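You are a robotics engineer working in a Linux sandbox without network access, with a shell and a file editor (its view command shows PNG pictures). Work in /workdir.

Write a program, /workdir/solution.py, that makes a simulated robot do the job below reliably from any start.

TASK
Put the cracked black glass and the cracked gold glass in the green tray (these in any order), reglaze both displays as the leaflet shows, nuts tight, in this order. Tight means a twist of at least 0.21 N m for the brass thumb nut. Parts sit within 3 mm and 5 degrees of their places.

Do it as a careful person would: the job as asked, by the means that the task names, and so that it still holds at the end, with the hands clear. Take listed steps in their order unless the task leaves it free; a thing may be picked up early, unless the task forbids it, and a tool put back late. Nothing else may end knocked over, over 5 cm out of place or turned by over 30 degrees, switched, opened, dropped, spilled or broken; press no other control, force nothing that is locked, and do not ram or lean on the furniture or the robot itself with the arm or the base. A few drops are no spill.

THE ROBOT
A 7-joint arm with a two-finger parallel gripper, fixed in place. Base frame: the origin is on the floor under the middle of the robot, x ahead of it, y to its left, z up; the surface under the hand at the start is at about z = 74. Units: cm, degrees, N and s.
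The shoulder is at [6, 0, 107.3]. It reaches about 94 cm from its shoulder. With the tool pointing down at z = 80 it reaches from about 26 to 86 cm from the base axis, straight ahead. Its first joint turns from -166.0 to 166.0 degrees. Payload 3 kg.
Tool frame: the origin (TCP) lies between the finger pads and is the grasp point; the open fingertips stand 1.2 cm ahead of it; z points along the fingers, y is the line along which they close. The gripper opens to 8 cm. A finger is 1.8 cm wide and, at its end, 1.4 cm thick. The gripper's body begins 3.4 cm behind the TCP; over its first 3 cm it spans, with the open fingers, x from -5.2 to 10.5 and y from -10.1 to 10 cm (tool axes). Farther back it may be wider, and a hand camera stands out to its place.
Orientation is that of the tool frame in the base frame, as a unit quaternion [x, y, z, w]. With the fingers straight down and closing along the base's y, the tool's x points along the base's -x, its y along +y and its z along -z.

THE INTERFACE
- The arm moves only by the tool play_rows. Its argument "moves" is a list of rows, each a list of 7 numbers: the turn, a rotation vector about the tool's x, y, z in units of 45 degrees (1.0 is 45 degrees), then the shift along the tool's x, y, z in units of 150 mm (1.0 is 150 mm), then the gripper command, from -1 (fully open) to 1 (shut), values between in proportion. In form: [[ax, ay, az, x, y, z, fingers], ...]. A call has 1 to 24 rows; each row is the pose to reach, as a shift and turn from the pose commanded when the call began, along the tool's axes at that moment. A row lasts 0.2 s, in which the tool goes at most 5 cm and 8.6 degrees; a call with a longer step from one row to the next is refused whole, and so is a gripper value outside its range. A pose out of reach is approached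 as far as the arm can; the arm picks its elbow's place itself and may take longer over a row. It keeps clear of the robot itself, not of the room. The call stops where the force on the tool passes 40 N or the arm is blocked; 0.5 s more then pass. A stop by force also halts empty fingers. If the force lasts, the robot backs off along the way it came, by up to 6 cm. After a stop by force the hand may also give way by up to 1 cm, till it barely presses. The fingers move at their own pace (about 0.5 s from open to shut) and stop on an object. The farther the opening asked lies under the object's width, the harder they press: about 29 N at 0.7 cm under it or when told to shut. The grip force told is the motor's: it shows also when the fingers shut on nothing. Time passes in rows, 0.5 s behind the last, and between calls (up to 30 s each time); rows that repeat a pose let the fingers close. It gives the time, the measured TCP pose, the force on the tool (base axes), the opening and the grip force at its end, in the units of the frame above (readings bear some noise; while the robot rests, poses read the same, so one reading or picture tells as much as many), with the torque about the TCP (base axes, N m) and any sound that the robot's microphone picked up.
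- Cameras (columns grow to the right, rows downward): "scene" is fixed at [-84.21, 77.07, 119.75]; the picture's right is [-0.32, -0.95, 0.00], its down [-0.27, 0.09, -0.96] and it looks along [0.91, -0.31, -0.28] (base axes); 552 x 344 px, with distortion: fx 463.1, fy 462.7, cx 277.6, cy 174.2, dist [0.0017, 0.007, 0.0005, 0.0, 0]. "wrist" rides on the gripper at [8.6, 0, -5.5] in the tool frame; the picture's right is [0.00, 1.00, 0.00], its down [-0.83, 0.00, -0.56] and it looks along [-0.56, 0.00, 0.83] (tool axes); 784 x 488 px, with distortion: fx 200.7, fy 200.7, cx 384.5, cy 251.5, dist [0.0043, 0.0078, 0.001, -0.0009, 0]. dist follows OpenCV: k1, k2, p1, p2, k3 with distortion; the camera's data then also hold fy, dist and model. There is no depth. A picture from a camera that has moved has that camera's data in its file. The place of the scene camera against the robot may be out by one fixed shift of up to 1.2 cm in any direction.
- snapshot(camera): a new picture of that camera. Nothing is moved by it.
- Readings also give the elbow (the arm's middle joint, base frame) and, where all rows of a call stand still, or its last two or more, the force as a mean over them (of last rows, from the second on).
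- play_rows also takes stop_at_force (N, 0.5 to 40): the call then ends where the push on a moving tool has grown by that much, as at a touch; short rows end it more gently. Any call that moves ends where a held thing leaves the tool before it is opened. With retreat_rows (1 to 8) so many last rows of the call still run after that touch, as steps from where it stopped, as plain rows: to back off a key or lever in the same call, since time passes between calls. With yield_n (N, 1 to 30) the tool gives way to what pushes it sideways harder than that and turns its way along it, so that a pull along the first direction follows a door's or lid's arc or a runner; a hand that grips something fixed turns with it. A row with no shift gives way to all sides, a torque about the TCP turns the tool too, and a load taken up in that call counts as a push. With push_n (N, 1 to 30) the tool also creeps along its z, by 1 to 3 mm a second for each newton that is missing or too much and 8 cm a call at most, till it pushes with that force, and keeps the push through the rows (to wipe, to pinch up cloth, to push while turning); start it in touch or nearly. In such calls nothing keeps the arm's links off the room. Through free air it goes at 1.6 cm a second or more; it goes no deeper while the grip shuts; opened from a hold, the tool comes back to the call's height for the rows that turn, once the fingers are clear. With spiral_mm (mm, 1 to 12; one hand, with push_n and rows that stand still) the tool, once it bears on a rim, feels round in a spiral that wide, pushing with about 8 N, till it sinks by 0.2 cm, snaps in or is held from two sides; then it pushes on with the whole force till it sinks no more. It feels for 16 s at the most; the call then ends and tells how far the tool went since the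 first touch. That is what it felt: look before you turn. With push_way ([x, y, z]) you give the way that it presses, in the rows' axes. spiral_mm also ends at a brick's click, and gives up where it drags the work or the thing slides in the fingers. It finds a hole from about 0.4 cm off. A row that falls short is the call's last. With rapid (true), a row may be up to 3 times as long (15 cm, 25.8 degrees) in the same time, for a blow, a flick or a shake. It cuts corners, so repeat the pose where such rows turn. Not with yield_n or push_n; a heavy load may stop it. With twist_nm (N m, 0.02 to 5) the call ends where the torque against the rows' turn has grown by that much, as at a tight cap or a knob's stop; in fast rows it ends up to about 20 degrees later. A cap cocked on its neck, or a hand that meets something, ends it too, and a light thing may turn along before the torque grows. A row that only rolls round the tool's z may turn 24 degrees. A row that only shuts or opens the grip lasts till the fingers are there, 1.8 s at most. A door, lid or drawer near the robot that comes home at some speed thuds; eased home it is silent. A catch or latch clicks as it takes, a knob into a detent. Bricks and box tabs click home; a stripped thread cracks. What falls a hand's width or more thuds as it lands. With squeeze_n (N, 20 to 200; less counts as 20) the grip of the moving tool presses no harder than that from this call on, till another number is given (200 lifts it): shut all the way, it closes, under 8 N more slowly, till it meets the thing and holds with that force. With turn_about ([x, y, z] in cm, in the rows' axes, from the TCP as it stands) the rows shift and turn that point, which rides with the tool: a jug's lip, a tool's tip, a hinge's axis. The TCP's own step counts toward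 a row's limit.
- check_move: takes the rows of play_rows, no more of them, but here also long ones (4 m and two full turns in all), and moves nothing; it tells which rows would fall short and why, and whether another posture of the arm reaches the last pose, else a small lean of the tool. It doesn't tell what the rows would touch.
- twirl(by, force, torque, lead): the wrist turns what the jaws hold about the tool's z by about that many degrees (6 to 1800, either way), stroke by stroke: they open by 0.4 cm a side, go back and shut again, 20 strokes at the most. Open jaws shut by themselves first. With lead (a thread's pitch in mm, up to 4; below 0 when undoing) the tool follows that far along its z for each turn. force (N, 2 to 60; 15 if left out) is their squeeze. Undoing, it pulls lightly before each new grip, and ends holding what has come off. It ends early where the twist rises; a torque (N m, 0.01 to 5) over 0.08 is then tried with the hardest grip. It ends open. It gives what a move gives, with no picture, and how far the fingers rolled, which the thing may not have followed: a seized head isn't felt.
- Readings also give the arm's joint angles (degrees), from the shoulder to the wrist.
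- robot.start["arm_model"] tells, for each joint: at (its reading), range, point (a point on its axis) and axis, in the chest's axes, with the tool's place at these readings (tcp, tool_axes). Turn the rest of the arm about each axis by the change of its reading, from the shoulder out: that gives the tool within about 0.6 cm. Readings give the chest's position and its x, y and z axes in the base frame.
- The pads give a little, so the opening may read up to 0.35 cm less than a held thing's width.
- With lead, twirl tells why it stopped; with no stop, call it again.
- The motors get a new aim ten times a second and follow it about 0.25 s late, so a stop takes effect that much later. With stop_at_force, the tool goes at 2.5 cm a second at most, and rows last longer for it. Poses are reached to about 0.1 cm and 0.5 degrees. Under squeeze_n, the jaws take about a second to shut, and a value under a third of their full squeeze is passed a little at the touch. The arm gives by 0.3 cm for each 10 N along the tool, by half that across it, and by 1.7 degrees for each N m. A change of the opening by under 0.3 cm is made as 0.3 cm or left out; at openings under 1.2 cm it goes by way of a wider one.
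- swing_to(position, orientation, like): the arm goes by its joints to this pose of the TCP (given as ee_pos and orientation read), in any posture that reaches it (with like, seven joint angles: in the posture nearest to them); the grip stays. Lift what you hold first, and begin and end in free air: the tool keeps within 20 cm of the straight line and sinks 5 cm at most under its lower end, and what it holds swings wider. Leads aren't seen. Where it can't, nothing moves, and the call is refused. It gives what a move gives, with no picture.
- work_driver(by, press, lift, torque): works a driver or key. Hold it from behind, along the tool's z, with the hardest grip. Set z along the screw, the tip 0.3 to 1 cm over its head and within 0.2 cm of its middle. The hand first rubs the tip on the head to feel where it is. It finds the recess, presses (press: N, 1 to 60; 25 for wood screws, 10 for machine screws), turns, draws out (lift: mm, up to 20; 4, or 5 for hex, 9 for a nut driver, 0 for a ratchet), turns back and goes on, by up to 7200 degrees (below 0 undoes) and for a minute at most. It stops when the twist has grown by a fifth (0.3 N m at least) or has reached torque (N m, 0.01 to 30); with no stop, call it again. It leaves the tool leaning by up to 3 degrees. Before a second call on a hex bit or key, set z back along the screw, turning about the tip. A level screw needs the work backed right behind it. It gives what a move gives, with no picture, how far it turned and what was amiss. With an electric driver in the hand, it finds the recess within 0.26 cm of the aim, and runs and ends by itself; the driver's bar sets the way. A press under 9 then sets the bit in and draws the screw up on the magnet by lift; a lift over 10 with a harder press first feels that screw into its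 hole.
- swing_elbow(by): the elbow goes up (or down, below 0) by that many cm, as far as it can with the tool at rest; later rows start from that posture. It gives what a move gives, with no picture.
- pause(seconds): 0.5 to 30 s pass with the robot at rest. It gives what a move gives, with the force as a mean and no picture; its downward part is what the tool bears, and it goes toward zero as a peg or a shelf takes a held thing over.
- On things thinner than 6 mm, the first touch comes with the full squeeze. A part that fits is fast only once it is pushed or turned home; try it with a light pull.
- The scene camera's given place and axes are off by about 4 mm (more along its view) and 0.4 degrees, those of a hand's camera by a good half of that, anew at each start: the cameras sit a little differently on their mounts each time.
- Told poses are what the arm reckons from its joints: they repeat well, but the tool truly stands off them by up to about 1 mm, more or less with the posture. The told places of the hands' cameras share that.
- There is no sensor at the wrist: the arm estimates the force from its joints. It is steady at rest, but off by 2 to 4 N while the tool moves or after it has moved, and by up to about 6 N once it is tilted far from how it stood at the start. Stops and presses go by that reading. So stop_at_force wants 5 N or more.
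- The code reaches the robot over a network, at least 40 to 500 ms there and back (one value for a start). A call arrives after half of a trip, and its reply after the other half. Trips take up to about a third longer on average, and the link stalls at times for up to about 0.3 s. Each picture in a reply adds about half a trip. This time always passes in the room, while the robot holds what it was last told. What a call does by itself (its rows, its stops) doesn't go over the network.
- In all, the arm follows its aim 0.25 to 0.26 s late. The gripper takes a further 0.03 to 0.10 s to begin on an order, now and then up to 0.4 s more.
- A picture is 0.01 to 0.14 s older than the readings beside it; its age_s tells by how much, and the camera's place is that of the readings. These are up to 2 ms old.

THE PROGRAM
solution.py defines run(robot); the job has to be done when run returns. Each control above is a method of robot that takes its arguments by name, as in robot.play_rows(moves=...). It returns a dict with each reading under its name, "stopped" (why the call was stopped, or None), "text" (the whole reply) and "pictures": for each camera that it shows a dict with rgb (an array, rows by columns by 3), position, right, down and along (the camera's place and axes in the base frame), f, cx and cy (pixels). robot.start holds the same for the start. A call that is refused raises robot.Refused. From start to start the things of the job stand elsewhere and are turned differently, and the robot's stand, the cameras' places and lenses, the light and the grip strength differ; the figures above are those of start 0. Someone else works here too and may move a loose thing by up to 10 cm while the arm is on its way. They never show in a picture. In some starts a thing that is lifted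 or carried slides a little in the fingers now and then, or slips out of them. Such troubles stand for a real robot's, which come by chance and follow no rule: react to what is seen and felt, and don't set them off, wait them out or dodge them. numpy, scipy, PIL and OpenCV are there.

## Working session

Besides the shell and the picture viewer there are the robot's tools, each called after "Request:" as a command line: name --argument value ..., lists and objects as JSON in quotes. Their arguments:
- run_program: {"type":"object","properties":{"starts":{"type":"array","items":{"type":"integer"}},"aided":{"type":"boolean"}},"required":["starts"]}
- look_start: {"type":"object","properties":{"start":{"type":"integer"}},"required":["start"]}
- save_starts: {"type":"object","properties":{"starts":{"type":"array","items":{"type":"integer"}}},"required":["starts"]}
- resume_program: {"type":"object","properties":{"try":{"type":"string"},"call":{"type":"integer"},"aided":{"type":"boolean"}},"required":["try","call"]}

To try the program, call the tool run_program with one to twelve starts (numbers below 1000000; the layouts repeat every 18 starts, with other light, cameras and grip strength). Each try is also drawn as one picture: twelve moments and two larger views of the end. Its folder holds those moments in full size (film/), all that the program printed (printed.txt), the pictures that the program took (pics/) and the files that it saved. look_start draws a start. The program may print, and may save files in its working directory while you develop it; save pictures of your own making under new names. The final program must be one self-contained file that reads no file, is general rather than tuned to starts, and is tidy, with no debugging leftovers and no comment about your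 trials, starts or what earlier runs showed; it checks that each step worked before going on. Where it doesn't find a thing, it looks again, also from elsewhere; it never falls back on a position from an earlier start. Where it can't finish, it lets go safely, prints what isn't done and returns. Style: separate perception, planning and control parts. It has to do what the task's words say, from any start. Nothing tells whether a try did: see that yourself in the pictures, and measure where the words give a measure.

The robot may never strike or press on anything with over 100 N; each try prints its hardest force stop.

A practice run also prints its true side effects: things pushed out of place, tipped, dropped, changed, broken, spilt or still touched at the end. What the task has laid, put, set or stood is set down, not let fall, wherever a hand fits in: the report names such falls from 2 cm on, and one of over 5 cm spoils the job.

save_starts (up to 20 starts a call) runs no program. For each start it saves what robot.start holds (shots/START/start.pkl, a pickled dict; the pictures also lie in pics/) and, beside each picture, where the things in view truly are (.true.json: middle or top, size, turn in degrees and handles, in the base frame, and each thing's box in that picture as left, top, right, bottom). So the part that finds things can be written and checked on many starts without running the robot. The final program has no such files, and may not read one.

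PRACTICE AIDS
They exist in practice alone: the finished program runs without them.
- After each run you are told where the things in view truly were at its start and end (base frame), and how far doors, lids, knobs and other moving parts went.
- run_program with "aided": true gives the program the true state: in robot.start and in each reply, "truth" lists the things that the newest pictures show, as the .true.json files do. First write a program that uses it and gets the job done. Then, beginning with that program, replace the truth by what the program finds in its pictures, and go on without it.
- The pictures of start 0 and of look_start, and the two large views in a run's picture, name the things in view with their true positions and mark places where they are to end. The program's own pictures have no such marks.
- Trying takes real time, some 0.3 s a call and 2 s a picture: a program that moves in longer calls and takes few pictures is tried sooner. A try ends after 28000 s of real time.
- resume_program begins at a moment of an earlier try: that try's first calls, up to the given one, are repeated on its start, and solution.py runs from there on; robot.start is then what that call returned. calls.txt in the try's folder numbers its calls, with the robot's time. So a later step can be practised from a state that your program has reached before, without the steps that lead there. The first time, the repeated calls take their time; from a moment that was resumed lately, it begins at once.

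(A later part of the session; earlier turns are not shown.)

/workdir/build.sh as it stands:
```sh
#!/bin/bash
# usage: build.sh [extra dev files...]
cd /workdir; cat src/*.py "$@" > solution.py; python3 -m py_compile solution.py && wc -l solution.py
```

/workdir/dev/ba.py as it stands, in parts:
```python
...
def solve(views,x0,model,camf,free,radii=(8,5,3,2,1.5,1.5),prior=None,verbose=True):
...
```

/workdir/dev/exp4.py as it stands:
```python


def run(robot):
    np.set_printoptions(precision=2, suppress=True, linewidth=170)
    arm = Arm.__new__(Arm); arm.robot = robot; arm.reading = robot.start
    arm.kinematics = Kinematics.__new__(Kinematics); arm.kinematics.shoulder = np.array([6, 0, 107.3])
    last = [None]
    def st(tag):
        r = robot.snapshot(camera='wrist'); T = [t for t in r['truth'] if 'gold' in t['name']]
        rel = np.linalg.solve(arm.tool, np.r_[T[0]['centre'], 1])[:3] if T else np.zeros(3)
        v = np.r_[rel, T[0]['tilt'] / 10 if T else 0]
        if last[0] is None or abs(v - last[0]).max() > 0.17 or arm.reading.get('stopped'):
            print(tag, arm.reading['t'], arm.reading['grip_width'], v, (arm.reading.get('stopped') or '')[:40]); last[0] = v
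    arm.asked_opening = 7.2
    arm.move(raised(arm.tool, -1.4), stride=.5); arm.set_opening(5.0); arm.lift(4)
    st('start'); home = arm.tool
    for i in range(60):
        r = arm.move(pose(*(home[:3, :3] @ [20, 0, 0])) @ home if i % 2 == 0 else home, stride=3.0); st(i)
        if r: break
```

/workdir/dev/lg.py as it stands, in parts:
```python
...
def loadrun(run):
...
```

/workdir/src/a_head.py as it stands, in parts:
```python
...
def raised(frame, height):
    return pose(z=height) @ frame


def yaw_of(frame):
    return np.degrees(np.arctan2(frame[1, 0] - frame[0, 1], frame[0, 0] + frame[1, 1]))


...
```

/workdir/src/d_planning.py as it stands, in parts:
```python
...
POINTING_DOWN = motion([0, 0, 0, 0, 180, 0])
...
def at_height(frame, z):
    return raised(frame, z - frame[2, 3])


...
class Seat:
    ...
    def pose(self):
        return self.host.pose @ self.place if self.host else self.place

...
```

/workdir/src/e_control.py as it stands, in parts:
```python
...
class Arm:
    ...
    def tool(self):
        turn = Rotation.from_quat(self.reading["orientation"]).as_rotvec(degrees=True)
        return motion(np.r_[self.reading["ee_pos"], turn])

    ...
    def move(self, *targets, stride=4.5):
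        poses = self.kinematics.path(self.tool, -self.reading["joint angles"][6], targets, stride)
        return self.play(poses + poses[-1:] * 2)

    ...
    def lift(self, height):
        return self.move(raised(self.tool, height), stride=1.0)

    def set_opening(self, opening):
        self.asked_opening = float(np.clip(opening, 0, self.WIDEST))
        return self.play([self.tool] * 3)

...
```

```bash
cd /workdir && python3 - <<'EOF'
s=open('dev/exp4.py').read()
s=s[:s.index("    arm.asked_opening = 7.2")]+'''    arm.asked_opening = 7.2; home = arm.tool
    for d in np.arange(-0.2, 1.5, 0.1):
        arm.move(raised(home, 0.5), stride=.5); arm.move(raised(home, -d), stride=.5); arm.set_opening(5.0)
        print(f'z {arm.tool[2,3] - 76.8:.2f} w {arm.opening} F {arm.reading["gripper_force"]}', end=' | '); arm.set_opening(6.6)
    arm.move(raised(home, 0.5), stride=.5); arm.move(at_height(home, 76.8 + 0.4), stride=.5); arm.set_opening(4.6); arm.lift(4)
    print(); st('start'); home = arm.tool
    for i in range(20):
        r = arm.move(pose(*(home[:3, :3] @ [20, 0, 0])) @ home if i % 2 == 0 else home, stride=3.0); st(i)
        if r: print(arm.reading['text']); break
'''
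open('dev/exp4.py','w').write(s)
EOF
./build.sh dev/exp4.py
```

```text
1266 solution.py
```

Request:
resume_program --try "016_start0" --call 38 --aided true

```text
start 0: the program ran to its end; ended at 292 s after 113 calls; force stops 0; side effects: gp panel1 is still touched; gp cracked1 is still touched; picture: runs/024_start0/film.png
truly, at the start (base frame, cm): cracked black glass middle [14.1, 47.9, 76.8], turned -59.0 degrees; scrap top [30.2, 59.8, 74.4], turned 132.0 degrees; cracked gold glass middle [18.8, 40.0, 76.8], turned -59.0 degrees; bare display middle [12.8, 47.1, 76.6], turned -59.0 degrees; new white glass middle [45.7, 15.6, 76.6], turned -53.0 degrees; orange press pad middle [6.9, 56.6, 76.7], turned -20.0 degrees; black guide bar middle [54.4, 40.1, 74.7], turned -30.0 degrees; bare display middle [17.5, 39.2, 76.6], turned -59.0 degrees; new white glass middle [51.3, 8.3, 76.6], turned -53.0 degrees; orange press pad middle [18.6, 67.9, 76.7], turned -56.0 degrees; black guide bar middle [28.2, 21.6, 74.7], turned -55.0 degrees; clear press plate middle [69.1, 22.5, 75.7], turned -36.0 degrees; brass thumb nut middle [65.1, 8.4, 74.7], turned 166.0 degrees; brass thumb nut middle [57.5, -3.8, 74.7], turned 20.0 degrees; display rest middle [15.1, 43.1, 75.2], turned -59.0 degrees; press pad rest middle [6.9, 56.6, 75.2], turned -20.0 degrees
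truly, at the end (base frame, cm): cracked black glass middle [14.1, 47.9, 76.8], turned -59.0 degrees; scrap top [30.2, 59.8, 74.4], turned 132.0 degrees; cracked gold glass middle [18.5, 39.3, 81.5], turned -48.0 degrees; bare display middle [12.8, 47.1, 76.6], turned -59.0 degrees; new white glass middle [45.7, 15.6, 76.6], turned -53.0 degrees; orange press pad middle [6.9, 56.6, 76.7], turned -20.0 degrees; black guide bar middle [54.4, 40.1, 74.7], turned -30.0 degrees; bare display middle [17.4, 39.3, 80.6], turned -60.0 degrees; new white glass middle [51.3, 8.3, 76.6], turned -53.0 degrees; orange press pad middle [18.6, 67.9, 76.7], turned -56.0 degrees; black guide bar middle [28.2, 21.6, 74.7], turned -55.0 degrees; brass thumb nut middle [65.1, 8.4, 74.7], turned 166.0 degrees; brass thumb nut middle [57.5, -3.8, 74.7], turned 20.0 degrees; display rest middle [15.1, 43.1, 75.2], turned -59.0 degrees; press pad rest middle [6.9, 56.6, 75.2], turned -20.0 degrees; bonding mould middle [39.2, 33.7, 76.8], turned -45.0 degrees
z 1.09 w 5.68 F 28.2 | z 1.06 w 5.68 F 28.3 | z 0.88 w 5.68 F 28.4 | z 0.74 w 5.68 F 28.5 | z 0.75 w 5.68 F 29.0 | z 0.57 w 5.68 F 28.8 | z 0.49 w 5.68 F 28.6 | z 0.35 w 5.68 F 28.8 | z 0.32 w 5.68 F 28.7 | z 0.16 w 5.68 F 28.8 | z 0.09 w 5.71 F 28.7 | z -0.01 w 5.71 F 28.5 | z -0.09 w 5.68 F 28.8 | z -0.19 w 5.68 F 28.6 | z -0.29 w 5.68 F 28.3 | z -0.43 w 5.71 F 29.2 | z -0.54 w 5.31 F 17.2 | 
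start 218.4 5.34 [-0.01  0.24 -0.18  1.1 ] 
3 233.0 5.34 [-0.22  0.35 -0.21  1.1 ] 
10 258.5 5.34 [-0.44  0.44 -0.27  1.2 ] 
15 276.8 5.34 [-0.62  0.56 -0.18  1.2 ]
```

```bash
cd /workdir && python3 - <<'EOF'
s=open('dev/exp4.py').read()
s=s[:s.index("    arm.asked_opening = 7.2")]+'''    arm.asked_opening = 7.2; home = arm.tool
    arm.move(at_height(home, 76.8 + 0.3), stride=.5); arm.set_opening(5.0); arm.lift(4)
    st('start'); home = arm.tool
    for i in range(50):
        r = arm.move(pose(*(home[:3, :3] @ [20, 0, 0])) @ home if i % 2 == 0 else home, stride=3.0); st(i)
        if r: break
'''
open('dev/exp4.py','w').write(s)
EOF
./build.sh dev/exp4.py
```

```text
1263 solution.py
```

Request:
resume_program --try "016_start0" --call 38 --aided true

```text
start 0: the program ran to its end; ended at 272 s after 104 calls; force stops 0; side effects: gp cracked1 is still touched; picture: runs/025_start0/film.png
truly, at the start (base frame, cm): cracked black glass middle [14.1, 47.9, 76.8], turned -59.0 degrees; scrap top [30.2, 59.8, 74.4], turned 132.0 degrees; cracked gold glass middle [18.8, 40.0, 76.8], turned -59.0 degrees; bare display middle [12.8, 47.1, 76.6], turned -59.0 degrees; new white glass middle [45.7, 15.6, 76.6], turned -53.0 degrees; orange press pad middle [6.9, 56.6, 76.7], turned -20.0 degrees; black guide bar middle [54.4, 40.1, 74.7], turned -30.0 degrees; bare display middle [17.5, 39.2, 76.6], turned -59.0 degrees; new white glass middle [51.3, 8.3, 76.6], turned -53.0 degrees; orange press pad middle [18.6, 67.9, 76.7], turned -56.0 degrees; black guide bar middle [28.2, 21.6, 74.7], turned -55.0 degrees; clear press plate middle [69.1, 22.5, 75.7], turned -36.0 degrees; brass thumb nut middle [65.1, 8.4, 74.7], turned 166.0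 degrees; brass thumb nut middle [57.5, -3.8, 74.7], turned 20.0 degrees; display rest middle [15.1, 43.1, 75.2], turned -59.0 degrees; press pad rest middle [6.9, 56.6, 75.2], turned -20.0 degrees
truly, at the end (base frame, cm): cracked black glass middle [14.1, 47.9, 76.8], turned -59.0 degrees; scrap top [30.2, 59.8, 74.4], turned 132.0 degrees; cracked gold glass middle [18.8, 40.1, 80.6], turned -59.0 degrees; bare display middle [12.8, 47.1, 76.6], turned -59.0 degrees; new white glass middle [45.7, 15.6, 76.6], turned -53.0 degrees; orange press pad middle [6.9, 56.6, 76.7], turned -20.0 degrees; black guide bar middle [54.4, 40.1, 74.7], turned -30.0 degrees; bare display middle [17.5, 39.2, 76.6], turned -59.0 degrees; new white glass middle [51.3, 8.3, 76.6], turned -53.0 degrees; orange press pad middle [18.6, 67.9, 76.7], turned -56.0 degrees; black guide bar middle [28.2, 21.6, 74.7], turned -55.0 degrees; brass thumb nut middle [65.1, 8.4, 74.7], turned 166.0 degrees; brass thumb nut middle [57.5, -3.8, 74.7], turned 20.0 degrees; display rest middle [15.1, 43.1, 75.2], turned -59.0 degrees; press pad rest middle [6.9, 56.6, 75.2], turned -20.0 degrees; bonding mould middle [39.2, 33.7, 76.8], turned -45.0 degrees
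start 89.1 5.68 [0.06 0.03 0.19 0.  ] 
8 122.0 5.68 [0.08 0.03 0.54 0.  ]
```

Request:
resume_program --try "016_start3" --call 38 --aided true

```text
start 3: the program ran to its end; ended at 253 s after 104 calls; force stops 0; side effects: gp cracked1 is still touched; picture: runs/026_start3/film.png
truly, at the start (base frame, cm): cracked black glass middle [38.9, 36.4, 76.8], turned -86.0 degrees; scrap top [66.1, 29.1, 74.4], turned -93.0 degrees; cracked gold glass middle [39.6, 27.2, 76.8], turned -86.0 degrees; bare display middle [37.3, 36.2, 76.6], turned -86.0 degrees; new white glass middle [44.0, -15.2, 76.6], turned -85.0 degrees; orange press pad middle [40.3, 46.1, 76.7], turned -108.0 degrees; black guide bar middle [67.6, 5.7, 74.7], turned -108.0 degrees; bare display middle [38.0, 27.1, 76.6], turned -86.0 degrees; new white glass middle [44.7, -24.4, 76.6], turned -85.0 degrees; orange press pad middle [68.0, 47.1, 76.7], turned -101.0 degrees; black guide bar middle [36.2, 6.2, 74.7], turned 108.0 degrees; clear press plate middle [63.8, -22.3, 75.7], turned 112.0 degrees; brass thumb nut middle [33.0, -27.8, 74.7], turned 129.0 degrees; brass thumb nut middle [32.5, -17.7, 74.7], turned 82.0 degrees; display rest middle [37.6, 31.7, 75.2], turned -86.0 degrees; press pad rest middle [40.3, 46.1, 75.2], turned -108.0 degrees
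truly, at the end (base frame, cm): cracked black glass middle [38.9, 36.4, 76.8], turned -86.0 degrees; scrap top [66.1, 29.1, 74.4], turned -93.0 degrees; cracked gold glass middle [39.6, 27.1, 80.5], turned -86.0 degrees; bare display middle [37.3, 36.2, 76.6], turned -86.0 degrees; new white glass middle [44.0, -15.2, 76.6], turned -85.0 degrees; orange press pad middle [40.3, 46.1, 76.7], turned -108.0 degrees; black guide bar middle [67.6, 5.7, 74.7], turned -108.0 degrees; bare display middle [38.0, 27.1, 76.6], turned -86.0 degrees; new white glass middle [44.7, -24.4, 76.6], turned -85.0 degrees; orange press pad middle [68.0, 47.1, 76.7], turned -101.0 degrees; black guide bar middle [36.2, 6.2, 74.7], turned 108.0 degrees; clear press plate middle [63.8, -22.3, 75.7], turned 112.0 degrees; brass thumb nut middle [33.0, -27.8, 74.7], turned 129.0 degrees; brass thumb nut middle [32.5, -17.7, 74.7], turned 82.0 degrees; display rest middle [37.6, 31.7, 75.2], turned -86.0 degrees; press pad rest middle [40.3, 46.1, 75.2], turned -108.0 degrees
start 84.1 5.67 [-0.04 -0.01  0.28  0.  ] 
3 97.6 5.67 [-0.05  0.04  0.59  0.  ]
```

```bash
cd /workdir
cat > /tmp/t.py <<'EOF'
exec(open('dev/lg.py').read())
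M,cal,E=loadrun('016_start1')
MT=pose(39.2,47.8,76,-45)
r=lambda A,P:(lambda R:f'({R[0,3]:.2f} {R[1,3]:.2f} {R[2,3]:.2f} y{yaw_of(R):.1f})')(np.linalg.solve(A,P))
for e in E:
    if (343<=e['call']<=449 or 626<=e['call']<=655) and e['fits']:
        n,g,P,m=e['fits'][-1]; t=[t for t in e['truth'] if t['name']==n][0]
        print(e['call'],e['label'][:8],'est',r(M,P),'true',r(MT,pose(*t['centre'][:2],t['centre'][2]-1.75,t['yaw'])),t['tilt'],'tool',r(M,e['tool']@POINTING_DOWN@pose(z=-2.8)))
EOF
python3 /tmp/t.py; grep -n "STOP" runs/016_start1/trace.txt | sed 's/stopped in //; s/the force on the tool changed.*F=/F=/' | sed -n 5,24p | cut -c1-100
```

```text
343 refresh< est (28.01 11.48 -1.98 y19.8) true (28.00 11.46 -2.05 y20.0) 0 tool (28.01 11.70 1.30 y20.0)
349 pick<tra est (28.16 11.55 -2.00 y20.0) true (28.00 11.46 -2.05 y20.0) 0 tool (28.09 11.45 -1.97 y20.0)
354 measure_ est (-0.11 0.21 4.82 y179.5) true (-0.07 0.21 4.75 y180.0) 0 tool (-0.10 0.21 4.83 y179.8)
356 measure_ est (-0.08 -0.03 3.98 y-179.7) true (0.07 -0.07 3.95 y180.0) 0 tool (-0.01 -0.04 4.00 y-179.4)
361 measure_ est (-0.24 -0.08 2.17 y179.9) true (0.14 -0.00 2.35 y180.0) 1 tool (0.06 -0.02 2.33 y-179.9)
364 measure_ est (0.30 0.02 4.14 y-179.7) true (0.42 -0.00 4.15 y180.0) 1 tool (0.34 0.00 4.15 y-179.4)
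368 measure_ est (-0.02 0.03 3.98 y179.8) true (0.07 0.07 3.95 y180.0) 0 tool (0.04 0.02 4.00 y-179.9)
373 measure_ est (0.49 -0.06 1.81 y179.8) true (0.07 -0.07 1.55 y180.0) 0 tool (0.03 -0.00 1.52 y-179.6)
376 measure_ est (-0.72 -0.20 3.74 y-179.4) true (-0.49 0.07 3.75 y-179.0) 1 tool (-0.50 0.04 3.73 y-179.1)
380 measure_ est (0.09 0.17 3.93 y-179.7) true (0.28 0.28 3.95 y180.0) 3 tool (0.19 0.21 3.94 y-179.5)
384 measure_ est (0.02 0.03 3.97 y179.8) true (0.14 -0.00 3.95 y180.0) 1 tool (0.09 0.03 3.98 y-179.9)
389 measure_ est (0.45 -0.05 1.82 y179.9) true (-0.00 -0.00 1.45 y180.0) 0 tool (-0.04 0.02 1.51 y-179.7)
392 measure_ est (-0.51 0.16 3.71 y-180.0) true (-0.42 0.14 3.75 y180.0) 1 tool (-0.49 0.15 3.71 y-179.7)
396 measure_ est (0.17 0.01 4.01 y-180.0) true (0.28 -0.00 3.95 y180.0) 0 tool (0.20 0.01 4.01 y-179.7)
401 measure_ est (-0.19 0.04 1.93 y-180.0) true (0.14 -0.00 2.35 y180.0) 0 tool (0.04 -0.01 2.32 y-179.7)
404 measure_ est (0.21 -0.08 4.43 y179.5) true (0.28 -0.14 4.45 y180.0) 0 tool (0.24 -0.09 4.42 y179.8)
408 measure_ est (0.01 -0.02 4.03 y-180.0) true (0.07 -0.07 4.05 y180.0) 0 tool (0.03 -0.03 4.03 y-179.7)
413 measure_ est (-0.26 -0.15 2.17 y-179.9) true (0.07 -0.07 2.35 y180.0) 0 tool (0.01 -0.06 2.30 y-179.7)
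416 measure_ est (0.20 0.15 4.14 y179.5) true (0.28 0.14 4.15 y180.0) 0 tool (0.24 0.14 4.13 y179.8)
420 measure_ est (0.03 0.05 4.03 y180.0) true (0.14 -0.00 4.05 y180.0) 0 tool (0.06 0.05 4.02 y-179.7)
425 measure_ est (-0.19 0.03 1.91 y-179.9) true (0.07 0.07 2.35 y180.0) 0 tool (0.02 0.06 2.31 y-179.7)
428 measure_ est (0.16 -0.05 4.41 y179.9) true (0.21 -0.07 4.45 y180.0) 1 tool (0.18 -0.06 4.40 y-179.7)
432 measure_ est (-0.09 -0.07 4.01 y180.0) true (0.07 -0.07 3.95 y180.0) 0 tool (-0.05 -0.07 4.00 y-179.7)
437 measure_ est (-0.24 -0.20 2.18 y179.9) true (0.07 -0.07 2.35 y180.0) 0 tool (0.02 -0.09 2.29 y-179.7)
440 measure_ est (0.31 0.18 4.08 y179.9) true (0.42 0.14 4.05 y180.0) 0 tool (0.34 0.18 4.06 y-179.7)
444 measure_ est (0.04 0.11 4.00 y179.9) true (0.14 0.14 3.95 y180.0) 1 tool (0.07 0.11 3.98 y-179.7)
449 measure_ est (0.08 0.08 3.71 y180.0) true (0.21 0.07 3.75 y180.0) 1 tool (0.11 0.08 3.69 y-179.7)
626 refresh< est (19.76 9.31 -1.97 y82.5) true (19.73 9.26 -1.85 y82.0) 1 tool (19.76 9.43 1.50 y22.7)
632 pick<tra est (19.75 9.29 -1.86 y82.5) true (19.73 9.26 -1.85 y82.0) 1 tool (19.75 9.30 -2.01 y22.7)
636 measure_ est (-0.01 -0.01 5.12 y179.7) true (-0.00 -0.00 5.05 y180.0) 0 tool (-0.04 -0.02 4.93 y119.9)
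638 measure_ est (-0.00 0.05 3.94 y-179.8) true (-0.00 -0.00 3.95 y180.0) 1 tool (-0.04 0.03 3.77 y120.4)
643 measure_ est (0.02 0.00 2.31 y-179.8) true (-0.07 -0.07 2.25 y180.0) 0 tool (-0.04 -0.01 2.17 y120.4)
646 measure_ est (0.00 -0.02 3.95 y179.8) true (-0.07 -0.07 3.95 y180.0) 0 tool (-0.05 -0.03 3.79 y119.9)
651 measure_ est (0.01 0.03 1.47 y-179.7) true (-0.00 -0.00 1.45 y180.0) 0 tool (-0.08 0.01 1.35 y120.3)
654 check<tr est (0.02 0.04 1.47 y-179.7) true (-0.00 -0.00 1.45 y180.0) 0 tool (0.03 -0.02 5.29 y120.3)
130:  #400 STOP lower<place<transfer: row 9: F=[-1.0, 2.2, -1.0] w=2.78
134:  #412 STOP lower<place<transfer: row 9: F=[-0.4, 0.2, -2.0] w=2.78
138:  #424 STOP lower<place<transfer: row 10: F=[-1.4, 0.7, -2.0] w=2.78
142:  #436 STOP lower<place<transfer: row 9: F=[-0.8, 0.3, -2.8] w=2.78
146:  #448 STOP lower<place<transfer: row 4: F=[-0.8, 1.5, -2.9] w=2.78
149:  #456 STOP lower<place<transfer: row 6: F=[-1.7, 2.0, -1.9] w=2.78
153:  #468 STOP lower<place<transfer: row 4: F=[0.2, 0.1, -2.8] w=2.78
170:  #528 STOP lower<place<transfer: row 9: F=[-1.7, 0.1, -1.6] w=2.78
179:  #560 STOP lower<place<transfer: row 9: F=[-1.9, 0.1, -2.2] w=2.78
186:  #584 STOP lower<place<transfer: row 4: F=[-0.7, 1.1, -1.4] w=2.78
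192:  #604 STOP lower<place<transfer: row 4: F=[-3.1, 2.2, -1.5] w=2.7
195:  #607 STOP travel<put_back<transfer: row 18: the held thing left the tool; the commanded pose i
208:  #642 STOP lower<place<transfer: row 9: F=[-0.5, 0.9, -2.4] w=2.78
219:  #675 STOP lower<place<transfer: row 3: F=[0.0, 0.6, 0.5] w=2.91
222:  #683 STOP lower<place<transfer: row 4: F=[-1.2, 0.5, 1.5] w=2.91
225:  #691 STOP lower<place<transfer: row 4: F=[-1.0, -0.1, 0.7] w=2.91
228:  #699 STOP lower<place<transfer: row 5: F=[-1.1, 1.2, 0.7] w=2.91
231:  #707 STOP lower<place<transfer: row 4: F=[-2.3, 1.7, 0.2] w=2.91
234:  #715 STOP lower<place<transfer: row 3: the force on the tool passed its limit at 40 N (the rea
237:  #723 STOP lower<place<transfer: row 4: F=[-2.0, 0.4, 1.1] w=2.91
```

```bash
cd /workdir && ls -la . src dev && wc -l src/*.py && cat build.sh && cat src/a_head.py src/b_parts.py
```

```text
.:
total 104
drwxr-xr-x  9 agent agent  4096 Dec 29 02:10 .
drwxr-xr-x 22 root  root   4096 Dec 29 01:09 ..
drwxr-xr-x  2 agent agent  4096 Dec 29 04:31 __pycache__
-rwxr-xr-x  1 agent agent   152 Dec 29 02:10 build.sh
drwxr-xr-x  2 agent agent  4096 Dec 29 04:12 dev
drwxr-xr-x  2 agent agent  4096 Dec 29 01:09 pics
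drwxr-xr-x 36 agent agent  4096 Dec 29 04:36 runs
drwxr-xr-x 20 agent agent  4096 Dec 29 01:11 shots
-rw-r--r--  1 agent agent 57991 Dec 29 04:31 solution.py
drwxr-xr-x  2 agent agent  4096 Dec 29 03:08 src
drwxr-xr-x  3 agent agent  4096 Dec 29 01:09 start0

dev:
total 124
drwxr-xr-x 2 agent agent 4096 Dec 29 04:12 .
drwxr-xr-x 9 agent agent 4096 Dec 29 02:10 ..
-rw-r--r-- 1 agent agent 3472 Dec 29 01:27 ba.py
-rw-r--r-- 1 agent agent 1414 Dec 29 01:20 base0.py
-rw-r--r-- 1 agent agent 1970 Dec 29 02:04 cals.pkl
-rw-r--r-- 1 agent agent 1580 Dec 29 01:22 cam0.py
-rw-r--r-- 1 agent agent 2946 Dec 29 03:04 dims.py
-rw-r--r-- 1 agent agent 5688 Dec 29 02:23 exp1.py
-rw-r--r-- 1 agent agent 1077 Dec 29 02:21 exp2.py
-rw-r--r-- 1 agent agent 1362 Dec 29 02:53 exp3.py
-rw-r--r-- 1 agent agent 1070 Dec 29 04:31 exp4.py
-rw-r--r-- 1 agent agent 1020 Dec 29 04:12 exp5.py
-rw-r--r-- 1 agent agent 2772 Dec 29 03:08 lg.py
-rw-r--r-- 1 agent agent  502 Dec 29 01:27 m1.json
-rw-r--r-- 1 agent agent 1097 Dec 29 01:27 m1.py
-rw-r--r-- 1 agent agent 1189 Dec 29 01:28 m2.py
-rw-r--r-- 1 agent agent 1438 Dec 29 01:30 m3.pkl
-rw-r--r-- 1 agent agent 1408 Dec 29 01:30 m3.py
-rw-r--r-- 1 agent agent 2163 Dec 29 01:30 m4.pkl
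-rw-r--r-- 1 agent agent  994 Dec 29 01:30 m4.py
-rw-r--r-- 1 agent agent 1992 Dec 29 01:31 m5.pkl
-rw-r--r-- 1 agent agent 1804 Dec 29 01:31 m5.py
-rw-r--r-- 1 agent agent 3511 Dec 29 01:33 m6.py
-rw-r--r-- 1 agent agent  486 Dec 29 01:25 mont.py
-rw-r--r-- 1 agent agent 3038 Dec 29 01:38 moulds.pkl
-rw-r--r-- 1 agent agent 1121 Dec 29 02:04 s1.py
-rw-r--r-- 1 agent agent 1014 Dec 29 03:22 s2.py
-rw-r--r-- 1 agent agent 1699 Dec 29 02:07 s3.py
-rw-r--r-- 1 agent agent 1163 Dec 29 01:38 t1.py
-rw-r--r-- 1 agent agent 4029 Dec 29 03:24 trace.py

src:
total 76
drwxr-xr-x 2 agent agent  4096 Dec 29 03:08 .
drwxr-xr-x 9 agent agent  4096 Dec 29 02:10 ..
-rw-r--r-- 1 agent agent  2149 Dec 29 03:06 a_head.py
-rw-r--r-- 1 agent agent  7442 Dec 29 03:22 b_parts.py
-rw-r--r-- 1 agent agent 14645 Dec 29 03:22 c_perception.py
-rw-r--r-- 1 agent agent  8728 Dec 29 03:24 d_planning.py
-rw-r--r-- 1 agent agent 18510 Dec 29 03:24 e_control.py
-rw-r--r-- 1 agent agent  5447 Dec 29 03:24 f_job.py
   73 src/a_head.py
  158 src/b_parts.py
  294 src/c_perception.py
  192 src/d_planning.py
  399 src/e_control.py
  128 src/f_job.py
 1244 total
#!/bin/bash
# usage: build.sh [extra dev files...]
cd /workdir; cat src/*.py "$@" > solution.py; python3 -m py_compile solution.py && wc -l solution.py
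"""Scrap two cracked glasses and reglaze both displays in the bonding mould.

The file has five parts: geometry helpers, the catalogue of parts, perception,
planning and control; the job at the end ties them together.
Lengths are in cm, angles in degrees and poses are 4 x 4 matrices in the base frame.
"""
from dataclasses import dataclass
from functools import cached_property
from itertools import product

import cv2
import numpy as np
from scipy.ndimage import gaussian_filter1d
from scipy.optimize import least_squares
from scipy.spatial.transform import Rotation


# ============================================================================
# Geometry
# ============================================================================

def pose(x=0.0, y=0.0, z=0.0, yaw=0.0):
    """A level pose."""
    return motion([x, y, z, 0.0, 0.0, yaw])


def motion(step):
    """The pose of a shift and a rotation vector."""
    result = np.eye(4)
    result[:3, :3] = Rotation.from_rotvec(np.radians(step[3:])).as_matrix()
    result[:3, 3] = step[:3]
    return result


def step_between(start, end):
    """The shift and rotation vector from one pose to another, in the axes of the first."""
    change = np.linalg.solve(start, end)
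    return np.r_[change[:3, 3], np.degrees(Rotation.from_matrix(change[:3, :3]).as_rotvec())]


def transform(frame, points):
    return np.asarray(points, float) @ frame[:3, :3].T + frame[:3, 3]


def raised(frame, height):
    return pose(z=height) @ frame


def yaw_of(frame):
    return np.degrees(np.arctan2(frame[1, 0] - frame[0, 1], frame[0, 0] + frame[1, 1]))


def tilt_of(frame):
    return np.degrees(np.arccos(np.clip(frame[2, 2], -1.0, 1.0)))


def levelled(frame):
    return pose(*frame[:3, 3], yaw_of(frame))


def apart(first, second):
    """The distance between two poses, seen from above."""
    return float(np.hypot(*(first[:2, 3] - second[:2, 3])))


def wrap(angle, period=360.0):
    return (angle + period / 2) % period - period / 2


def box(x, y, z):
    """The corners of a box that is given by three ranges."""
    return np.array([(a, b, c) for a in x for b in y for c in z], float)


# ============================================================================
# Catalogue: what the parts look like
# ============================================================================
# A part's origin is the middle of its underside. Its edges are rows of
# (point, outward normal, depth of the wall under the edge, index of a tone);
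# the tone is the mix of red, green and blue that is greater inside the edge.
# Its spots are rows of (point, index of a paint); a paint is a range of
# redness, of yellowness and of lightness.

TONES = np.array([(-.22, -.65, -.13), (.2, .3, .5), (-.7, 0, .7), (.7, 0, -.7),
                  (.7, -.7, 0), (-.7, .7, 0), (.3, 0, -1), (-1, 0, .4)], np.float32)
DARK, WHITE, BLUE, YELLOW, RED, GREEN, GOLD, TINTED = range(len(TONES))

PAINTS = np.array([[(-.05, .05), (-.04, .065), (0, .72)], [(-.04, .045), (-.04, .055), (.85, 9)],
                   [(-.05, .05), (-.04, .055), (0, 9)], [(-1, -.06), (-1, -.02), (0, 9)],
                   [(-1, -.1), (.08, 1), (0, 9)], [(.18, .38), (.03, .15), (0, 9)],
                   [(.03, .3), (.12, .4), (0, 9)], [(.01, .13), (.1, .25), (0, 9)],
                   [(-1, 1), (-1, .125), (0, 9)],
                   [(-1, 1), (-1, 1), (.55, 9)]])
SOOT, CHALK, GREY, AZURE, GRASS, CORAL, AMBER, STRAW, NOT_AMBER, NOT_SOOT = range(len(PAINTS))


def line(start, end, z, tone, wall=0.0, trim=0.2):
    """An edge that has the inside on its left."""
    start, end = np.array(start, float), np.array(end, float)
    length = np.linalg.norm(end - start)
    along = (end - start) / length
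    stations = np.linspace(trim, length - trim, max(2, round(length / 0.35)))
    return np.array([[*(start + s * along), z, along[1], -along[0], wall, tone] for s in stations])


def outline(corners, z, tone, wall=0.0, trim=0.2):
    following = corners[1:] + corners[:1]
    return np.vstack([line(a, b, z, tone, wall, trim) for a, b in zip(corners, following)])


def rectangle(x, y, z, tone, wall=0.0, trim=0.2):
    corners = [(x[0], y[0]), (x[1], y[0]), (x[1], y[1]), (x[0], y[1])]
    return outline(corners, z, tone, wall, trim)


def circle(x, y, radius, z, tone, wall=0.0, count=16):
    angles = np.arange(count) * 2 * np.pi / count
    return np.array([[x + radius * c, y + radius * s, z, c, s, wall, tone]
                     for c, s in zip(np.cos(angles), np.sin(angles))])


def dodecagon(radius, z, tone, wall):
    corners = circle(0, 0, radius, z, tone, count=24)[1::2, :2]
    return outline(list(corners), z, tone, wall)


def spots(xs, ys, z, paint):
    return np.array([(x, y, z, paint) for x in xs for y in ys], float)


def ring(radius, z, paint):
    return np.c_[circle(0, 0, radius, z, 0, count=8)[:, :3], np.full(8, paint)]


@dataclass
class Grip:
    span: float                   # the part's width between the fingers
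    tips: float                   # height of the fingertips over its underside
    headings: tuple               # of the tool, against the part
    offsets: tuple = (0.0,)       # of the fingers from its middle, along the heading


@dataclass(eq=False)
class Kind:
    name: str
    size: tuple
    edges: np.ndarray
    spots: np.ndarray
    symmetry: float = 360.0       # the turn after which it looks the same
    height: float = 0.0           # of its underside over the bench, as supplied
    count: int = 1
    grip: Grip = None

    @property
    def corners(self):
        width, length, thickness = self.size
        return box((-width / 2, width / 2), (-length / 2, length / 2), (0, thickness))


BENCH_HEIGHT = 74.0               # roughly; it is measured on the mould
BASE_HEIGHT, REST_HEIGHT = 2.0, 2.5
BED_X, BAR_Y, STUD_X = 4.2, 6.4, 9.8
PIN_TOP, DOWEL_TOP, STUD_TOP = 0.7, 1.15, 3.65
ANY_HEADING = tuple(range(0, 360, 30))


def glass_edges(frame_tone, window_tone):
    return np.vstack([rectangle((-2.9, 2.9), (-6.1, 6.1), 0.2, frame_tone, 0.2, 0.6),
                      line((2.55, 4.5), (2.55, -4.5), 0.2, window_tone),
                      line((-2.55, -4.5), (-2.55, 4.5), 0.2, window_tone)])


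def glass_spots(frame_paint):
    return np.vstack([spots((-2.1, -1.6, 1.6, 2.1), (-5.6, 5.5), 0.2, frame_paint),
                      spots((-1.2, 1.2), (-3, 0, 2), 0.2, GREY)])


def flat_grip(span, tips):
    return Grip(span, tips, (90, -90), (2.0, -2.0, 2.8, -2.8, 0.0))


MOULD = Kind(
    "bonding mould", (23, 18, 0.5),
    np.vstack([*(rectangle((x - 2.2, x + 2.2), (-5, 5), 0.5, BLUE, 0.5, 0.3) for x in (-BED_X, BED_X)),
               rectangle((-8.5, 8.5), (-8.9, -7.7), 0, YELLOW),
               rectangle((-8.5, 8.5), (7.7, 8.9), 0, WHITE)]),
    spots((-BED_X, BED_X), (-3, 0, 3), 0.5, AZURE), height=BASE_HEIGHT)
LEAFLET = Kind(
    "leaflet", (42.7, 15, 26), line((-21.3, 0), (21.3, 0), 0.3, WHITE),
    np.vstack([spots(np.linspace(-20, 20, 9), (z * 0.58,), z, CHALK) for z in (1.5, 4, 7)]), count=2)
TRAY = Kind(
    "green tray", (16, 15, 2.5), rectangle((-8, 8), (-7.4, 7.4), 2.3, GREEN, 2.0, 1.2),
    spots((-6, 0, 6), (-6, 6), 1.5, GRASS), symmetry=180)
GOLD_GLASS = Kind(
    "cracked gold glass", (5.8, 12.2, 0.2), glass_edges(YELLOW, YELLOW), glass_spots(STRAW),
    symmetry=180, height=REST_HEIGHT + 0.2, grip=flat_grip(5.8, -0.2))
BLACK_GLASS = Kind(
    "cracked black glass", (5.8, 12.2, 0.2), glass_edges(DARK, DARK), glass_spots(SOOT),
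    symmetry=180, height=REST_HEIGHT + 0.2, grip=flat_grip(5.8, -0.2))
DISPLAY = Kind(
    "bare display", (5.4, 11.2, 0.2),
    np.vstack([outline([(-2.7, -4.47), (2.7, -4.47), (2.7, 5.6), (-2.7, 5.6)], 0.2, DARK, 0.2),
               line((-2.7, -5.6), (-1.2, -5.6), 0.2, GOLD, 0.2), line((1.2, -5.6), (2.7, -5.6), 0.2, GOLD, 0.2),
               line((2.7, -4.47), (-2.7, -4.47), 0.2, GOLD)]),
    np.vstack([spots((-2.2, -1.6, 1.6, 2.2), (-5.05,), 0.2, AMBER), spots((-1.5, 1.5), (-3, 4), 0.2, GREY)]),
    height=REST_HEIGHT, count=2, grip=flat_grip(5.4, -0.25))
BAR = Kind(
    "black guide bar", (17, 2.4, 1.45),
    outline([(-8.5, -1.2), (8.5, -1.2), (8.5, 1.2), (7.2, 1.2), (7.2, 0.2), (1.2, 0.2), (1.2, 1.2),
             (-1.2, 1.2), (-1.2, 0.2), (-7.2, 0.2), (-7.2, 1.2), (-8.5, 1.2)], 1.45, DARK, 1.45),
    np.vstack([spots(np.linspace(-7, 7, 5), (-0.5,), 1.0, SOOT), spots((-7.8, 0, 7.8), (0.6,), 1.0, SOOT),
               spots((-4.2, 4.2), (-2.8, 2.2), 0.7, NOT_SOOT), spots((-10.2, 10.2), (0,), 0.7, NOT_SOOT)]),
    count=2, grip=Grip(2.4, 0.85, (0, 180)))
NEW_GLASS = Kind(
    "new white glass", (5.8, 12.2, 0.2),
    np.vstack([glass_edges(WHITE, WHITE), line((2.55, -4.5), (-2.55, -4.5), 0.2, WHITE),
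               rectangle((-1.2, 1.2), (5.2, 5.55), 0.2, DARK, trim=0.15)]),
    glass_spots(CHALK), height=REST_HEIGHT, count=2, grip=flat_grip(5.8, -0.25))
PAD = Kind(
    "orange press pad", (5.6, 11.8, 0.4), rectangle((-2.8, 2.8), (-5.9, 5.9), 0.4, RED, 0.4, 0.6),
    spots((-2, 2), (-5, 0, 5), 0.4, CORAL),
    symmetry=180, height=REST_HEIGHT, count=2, grip=flat_grip(5.6, 0.0))
PLATE = Kind(
    "clear press plate", (22, 13.2, 3.5),
    np.vstack([rectangle((-11, 11), (-6.58, 6.58), 0.8, TINTED, 0.8), circle(0, 0, 1.38, 3.3, DARK, 1.5, 32)]),
    ring(0.7, 3.0, SOOT), symmetry=180, grip=Grip(2.8, 1.6, ANY_HEADING))
NUT = Kind(
    "brass thumb nut", (3, 3, 1.5),
    np.vstack([dodecagon(1.5, 1.5, GOLD, 1.1), circle(0, 0, 0.42, 1.5, DARK, count=12)]),
    np.vstack([ring(0.95, 1.4, AMBER), ring(2.9, 0.8, NOT_AMBER)]),
    symmetry=30, count=2, grip=Grip(2.9, 0.35, ANY_HEADING))
```

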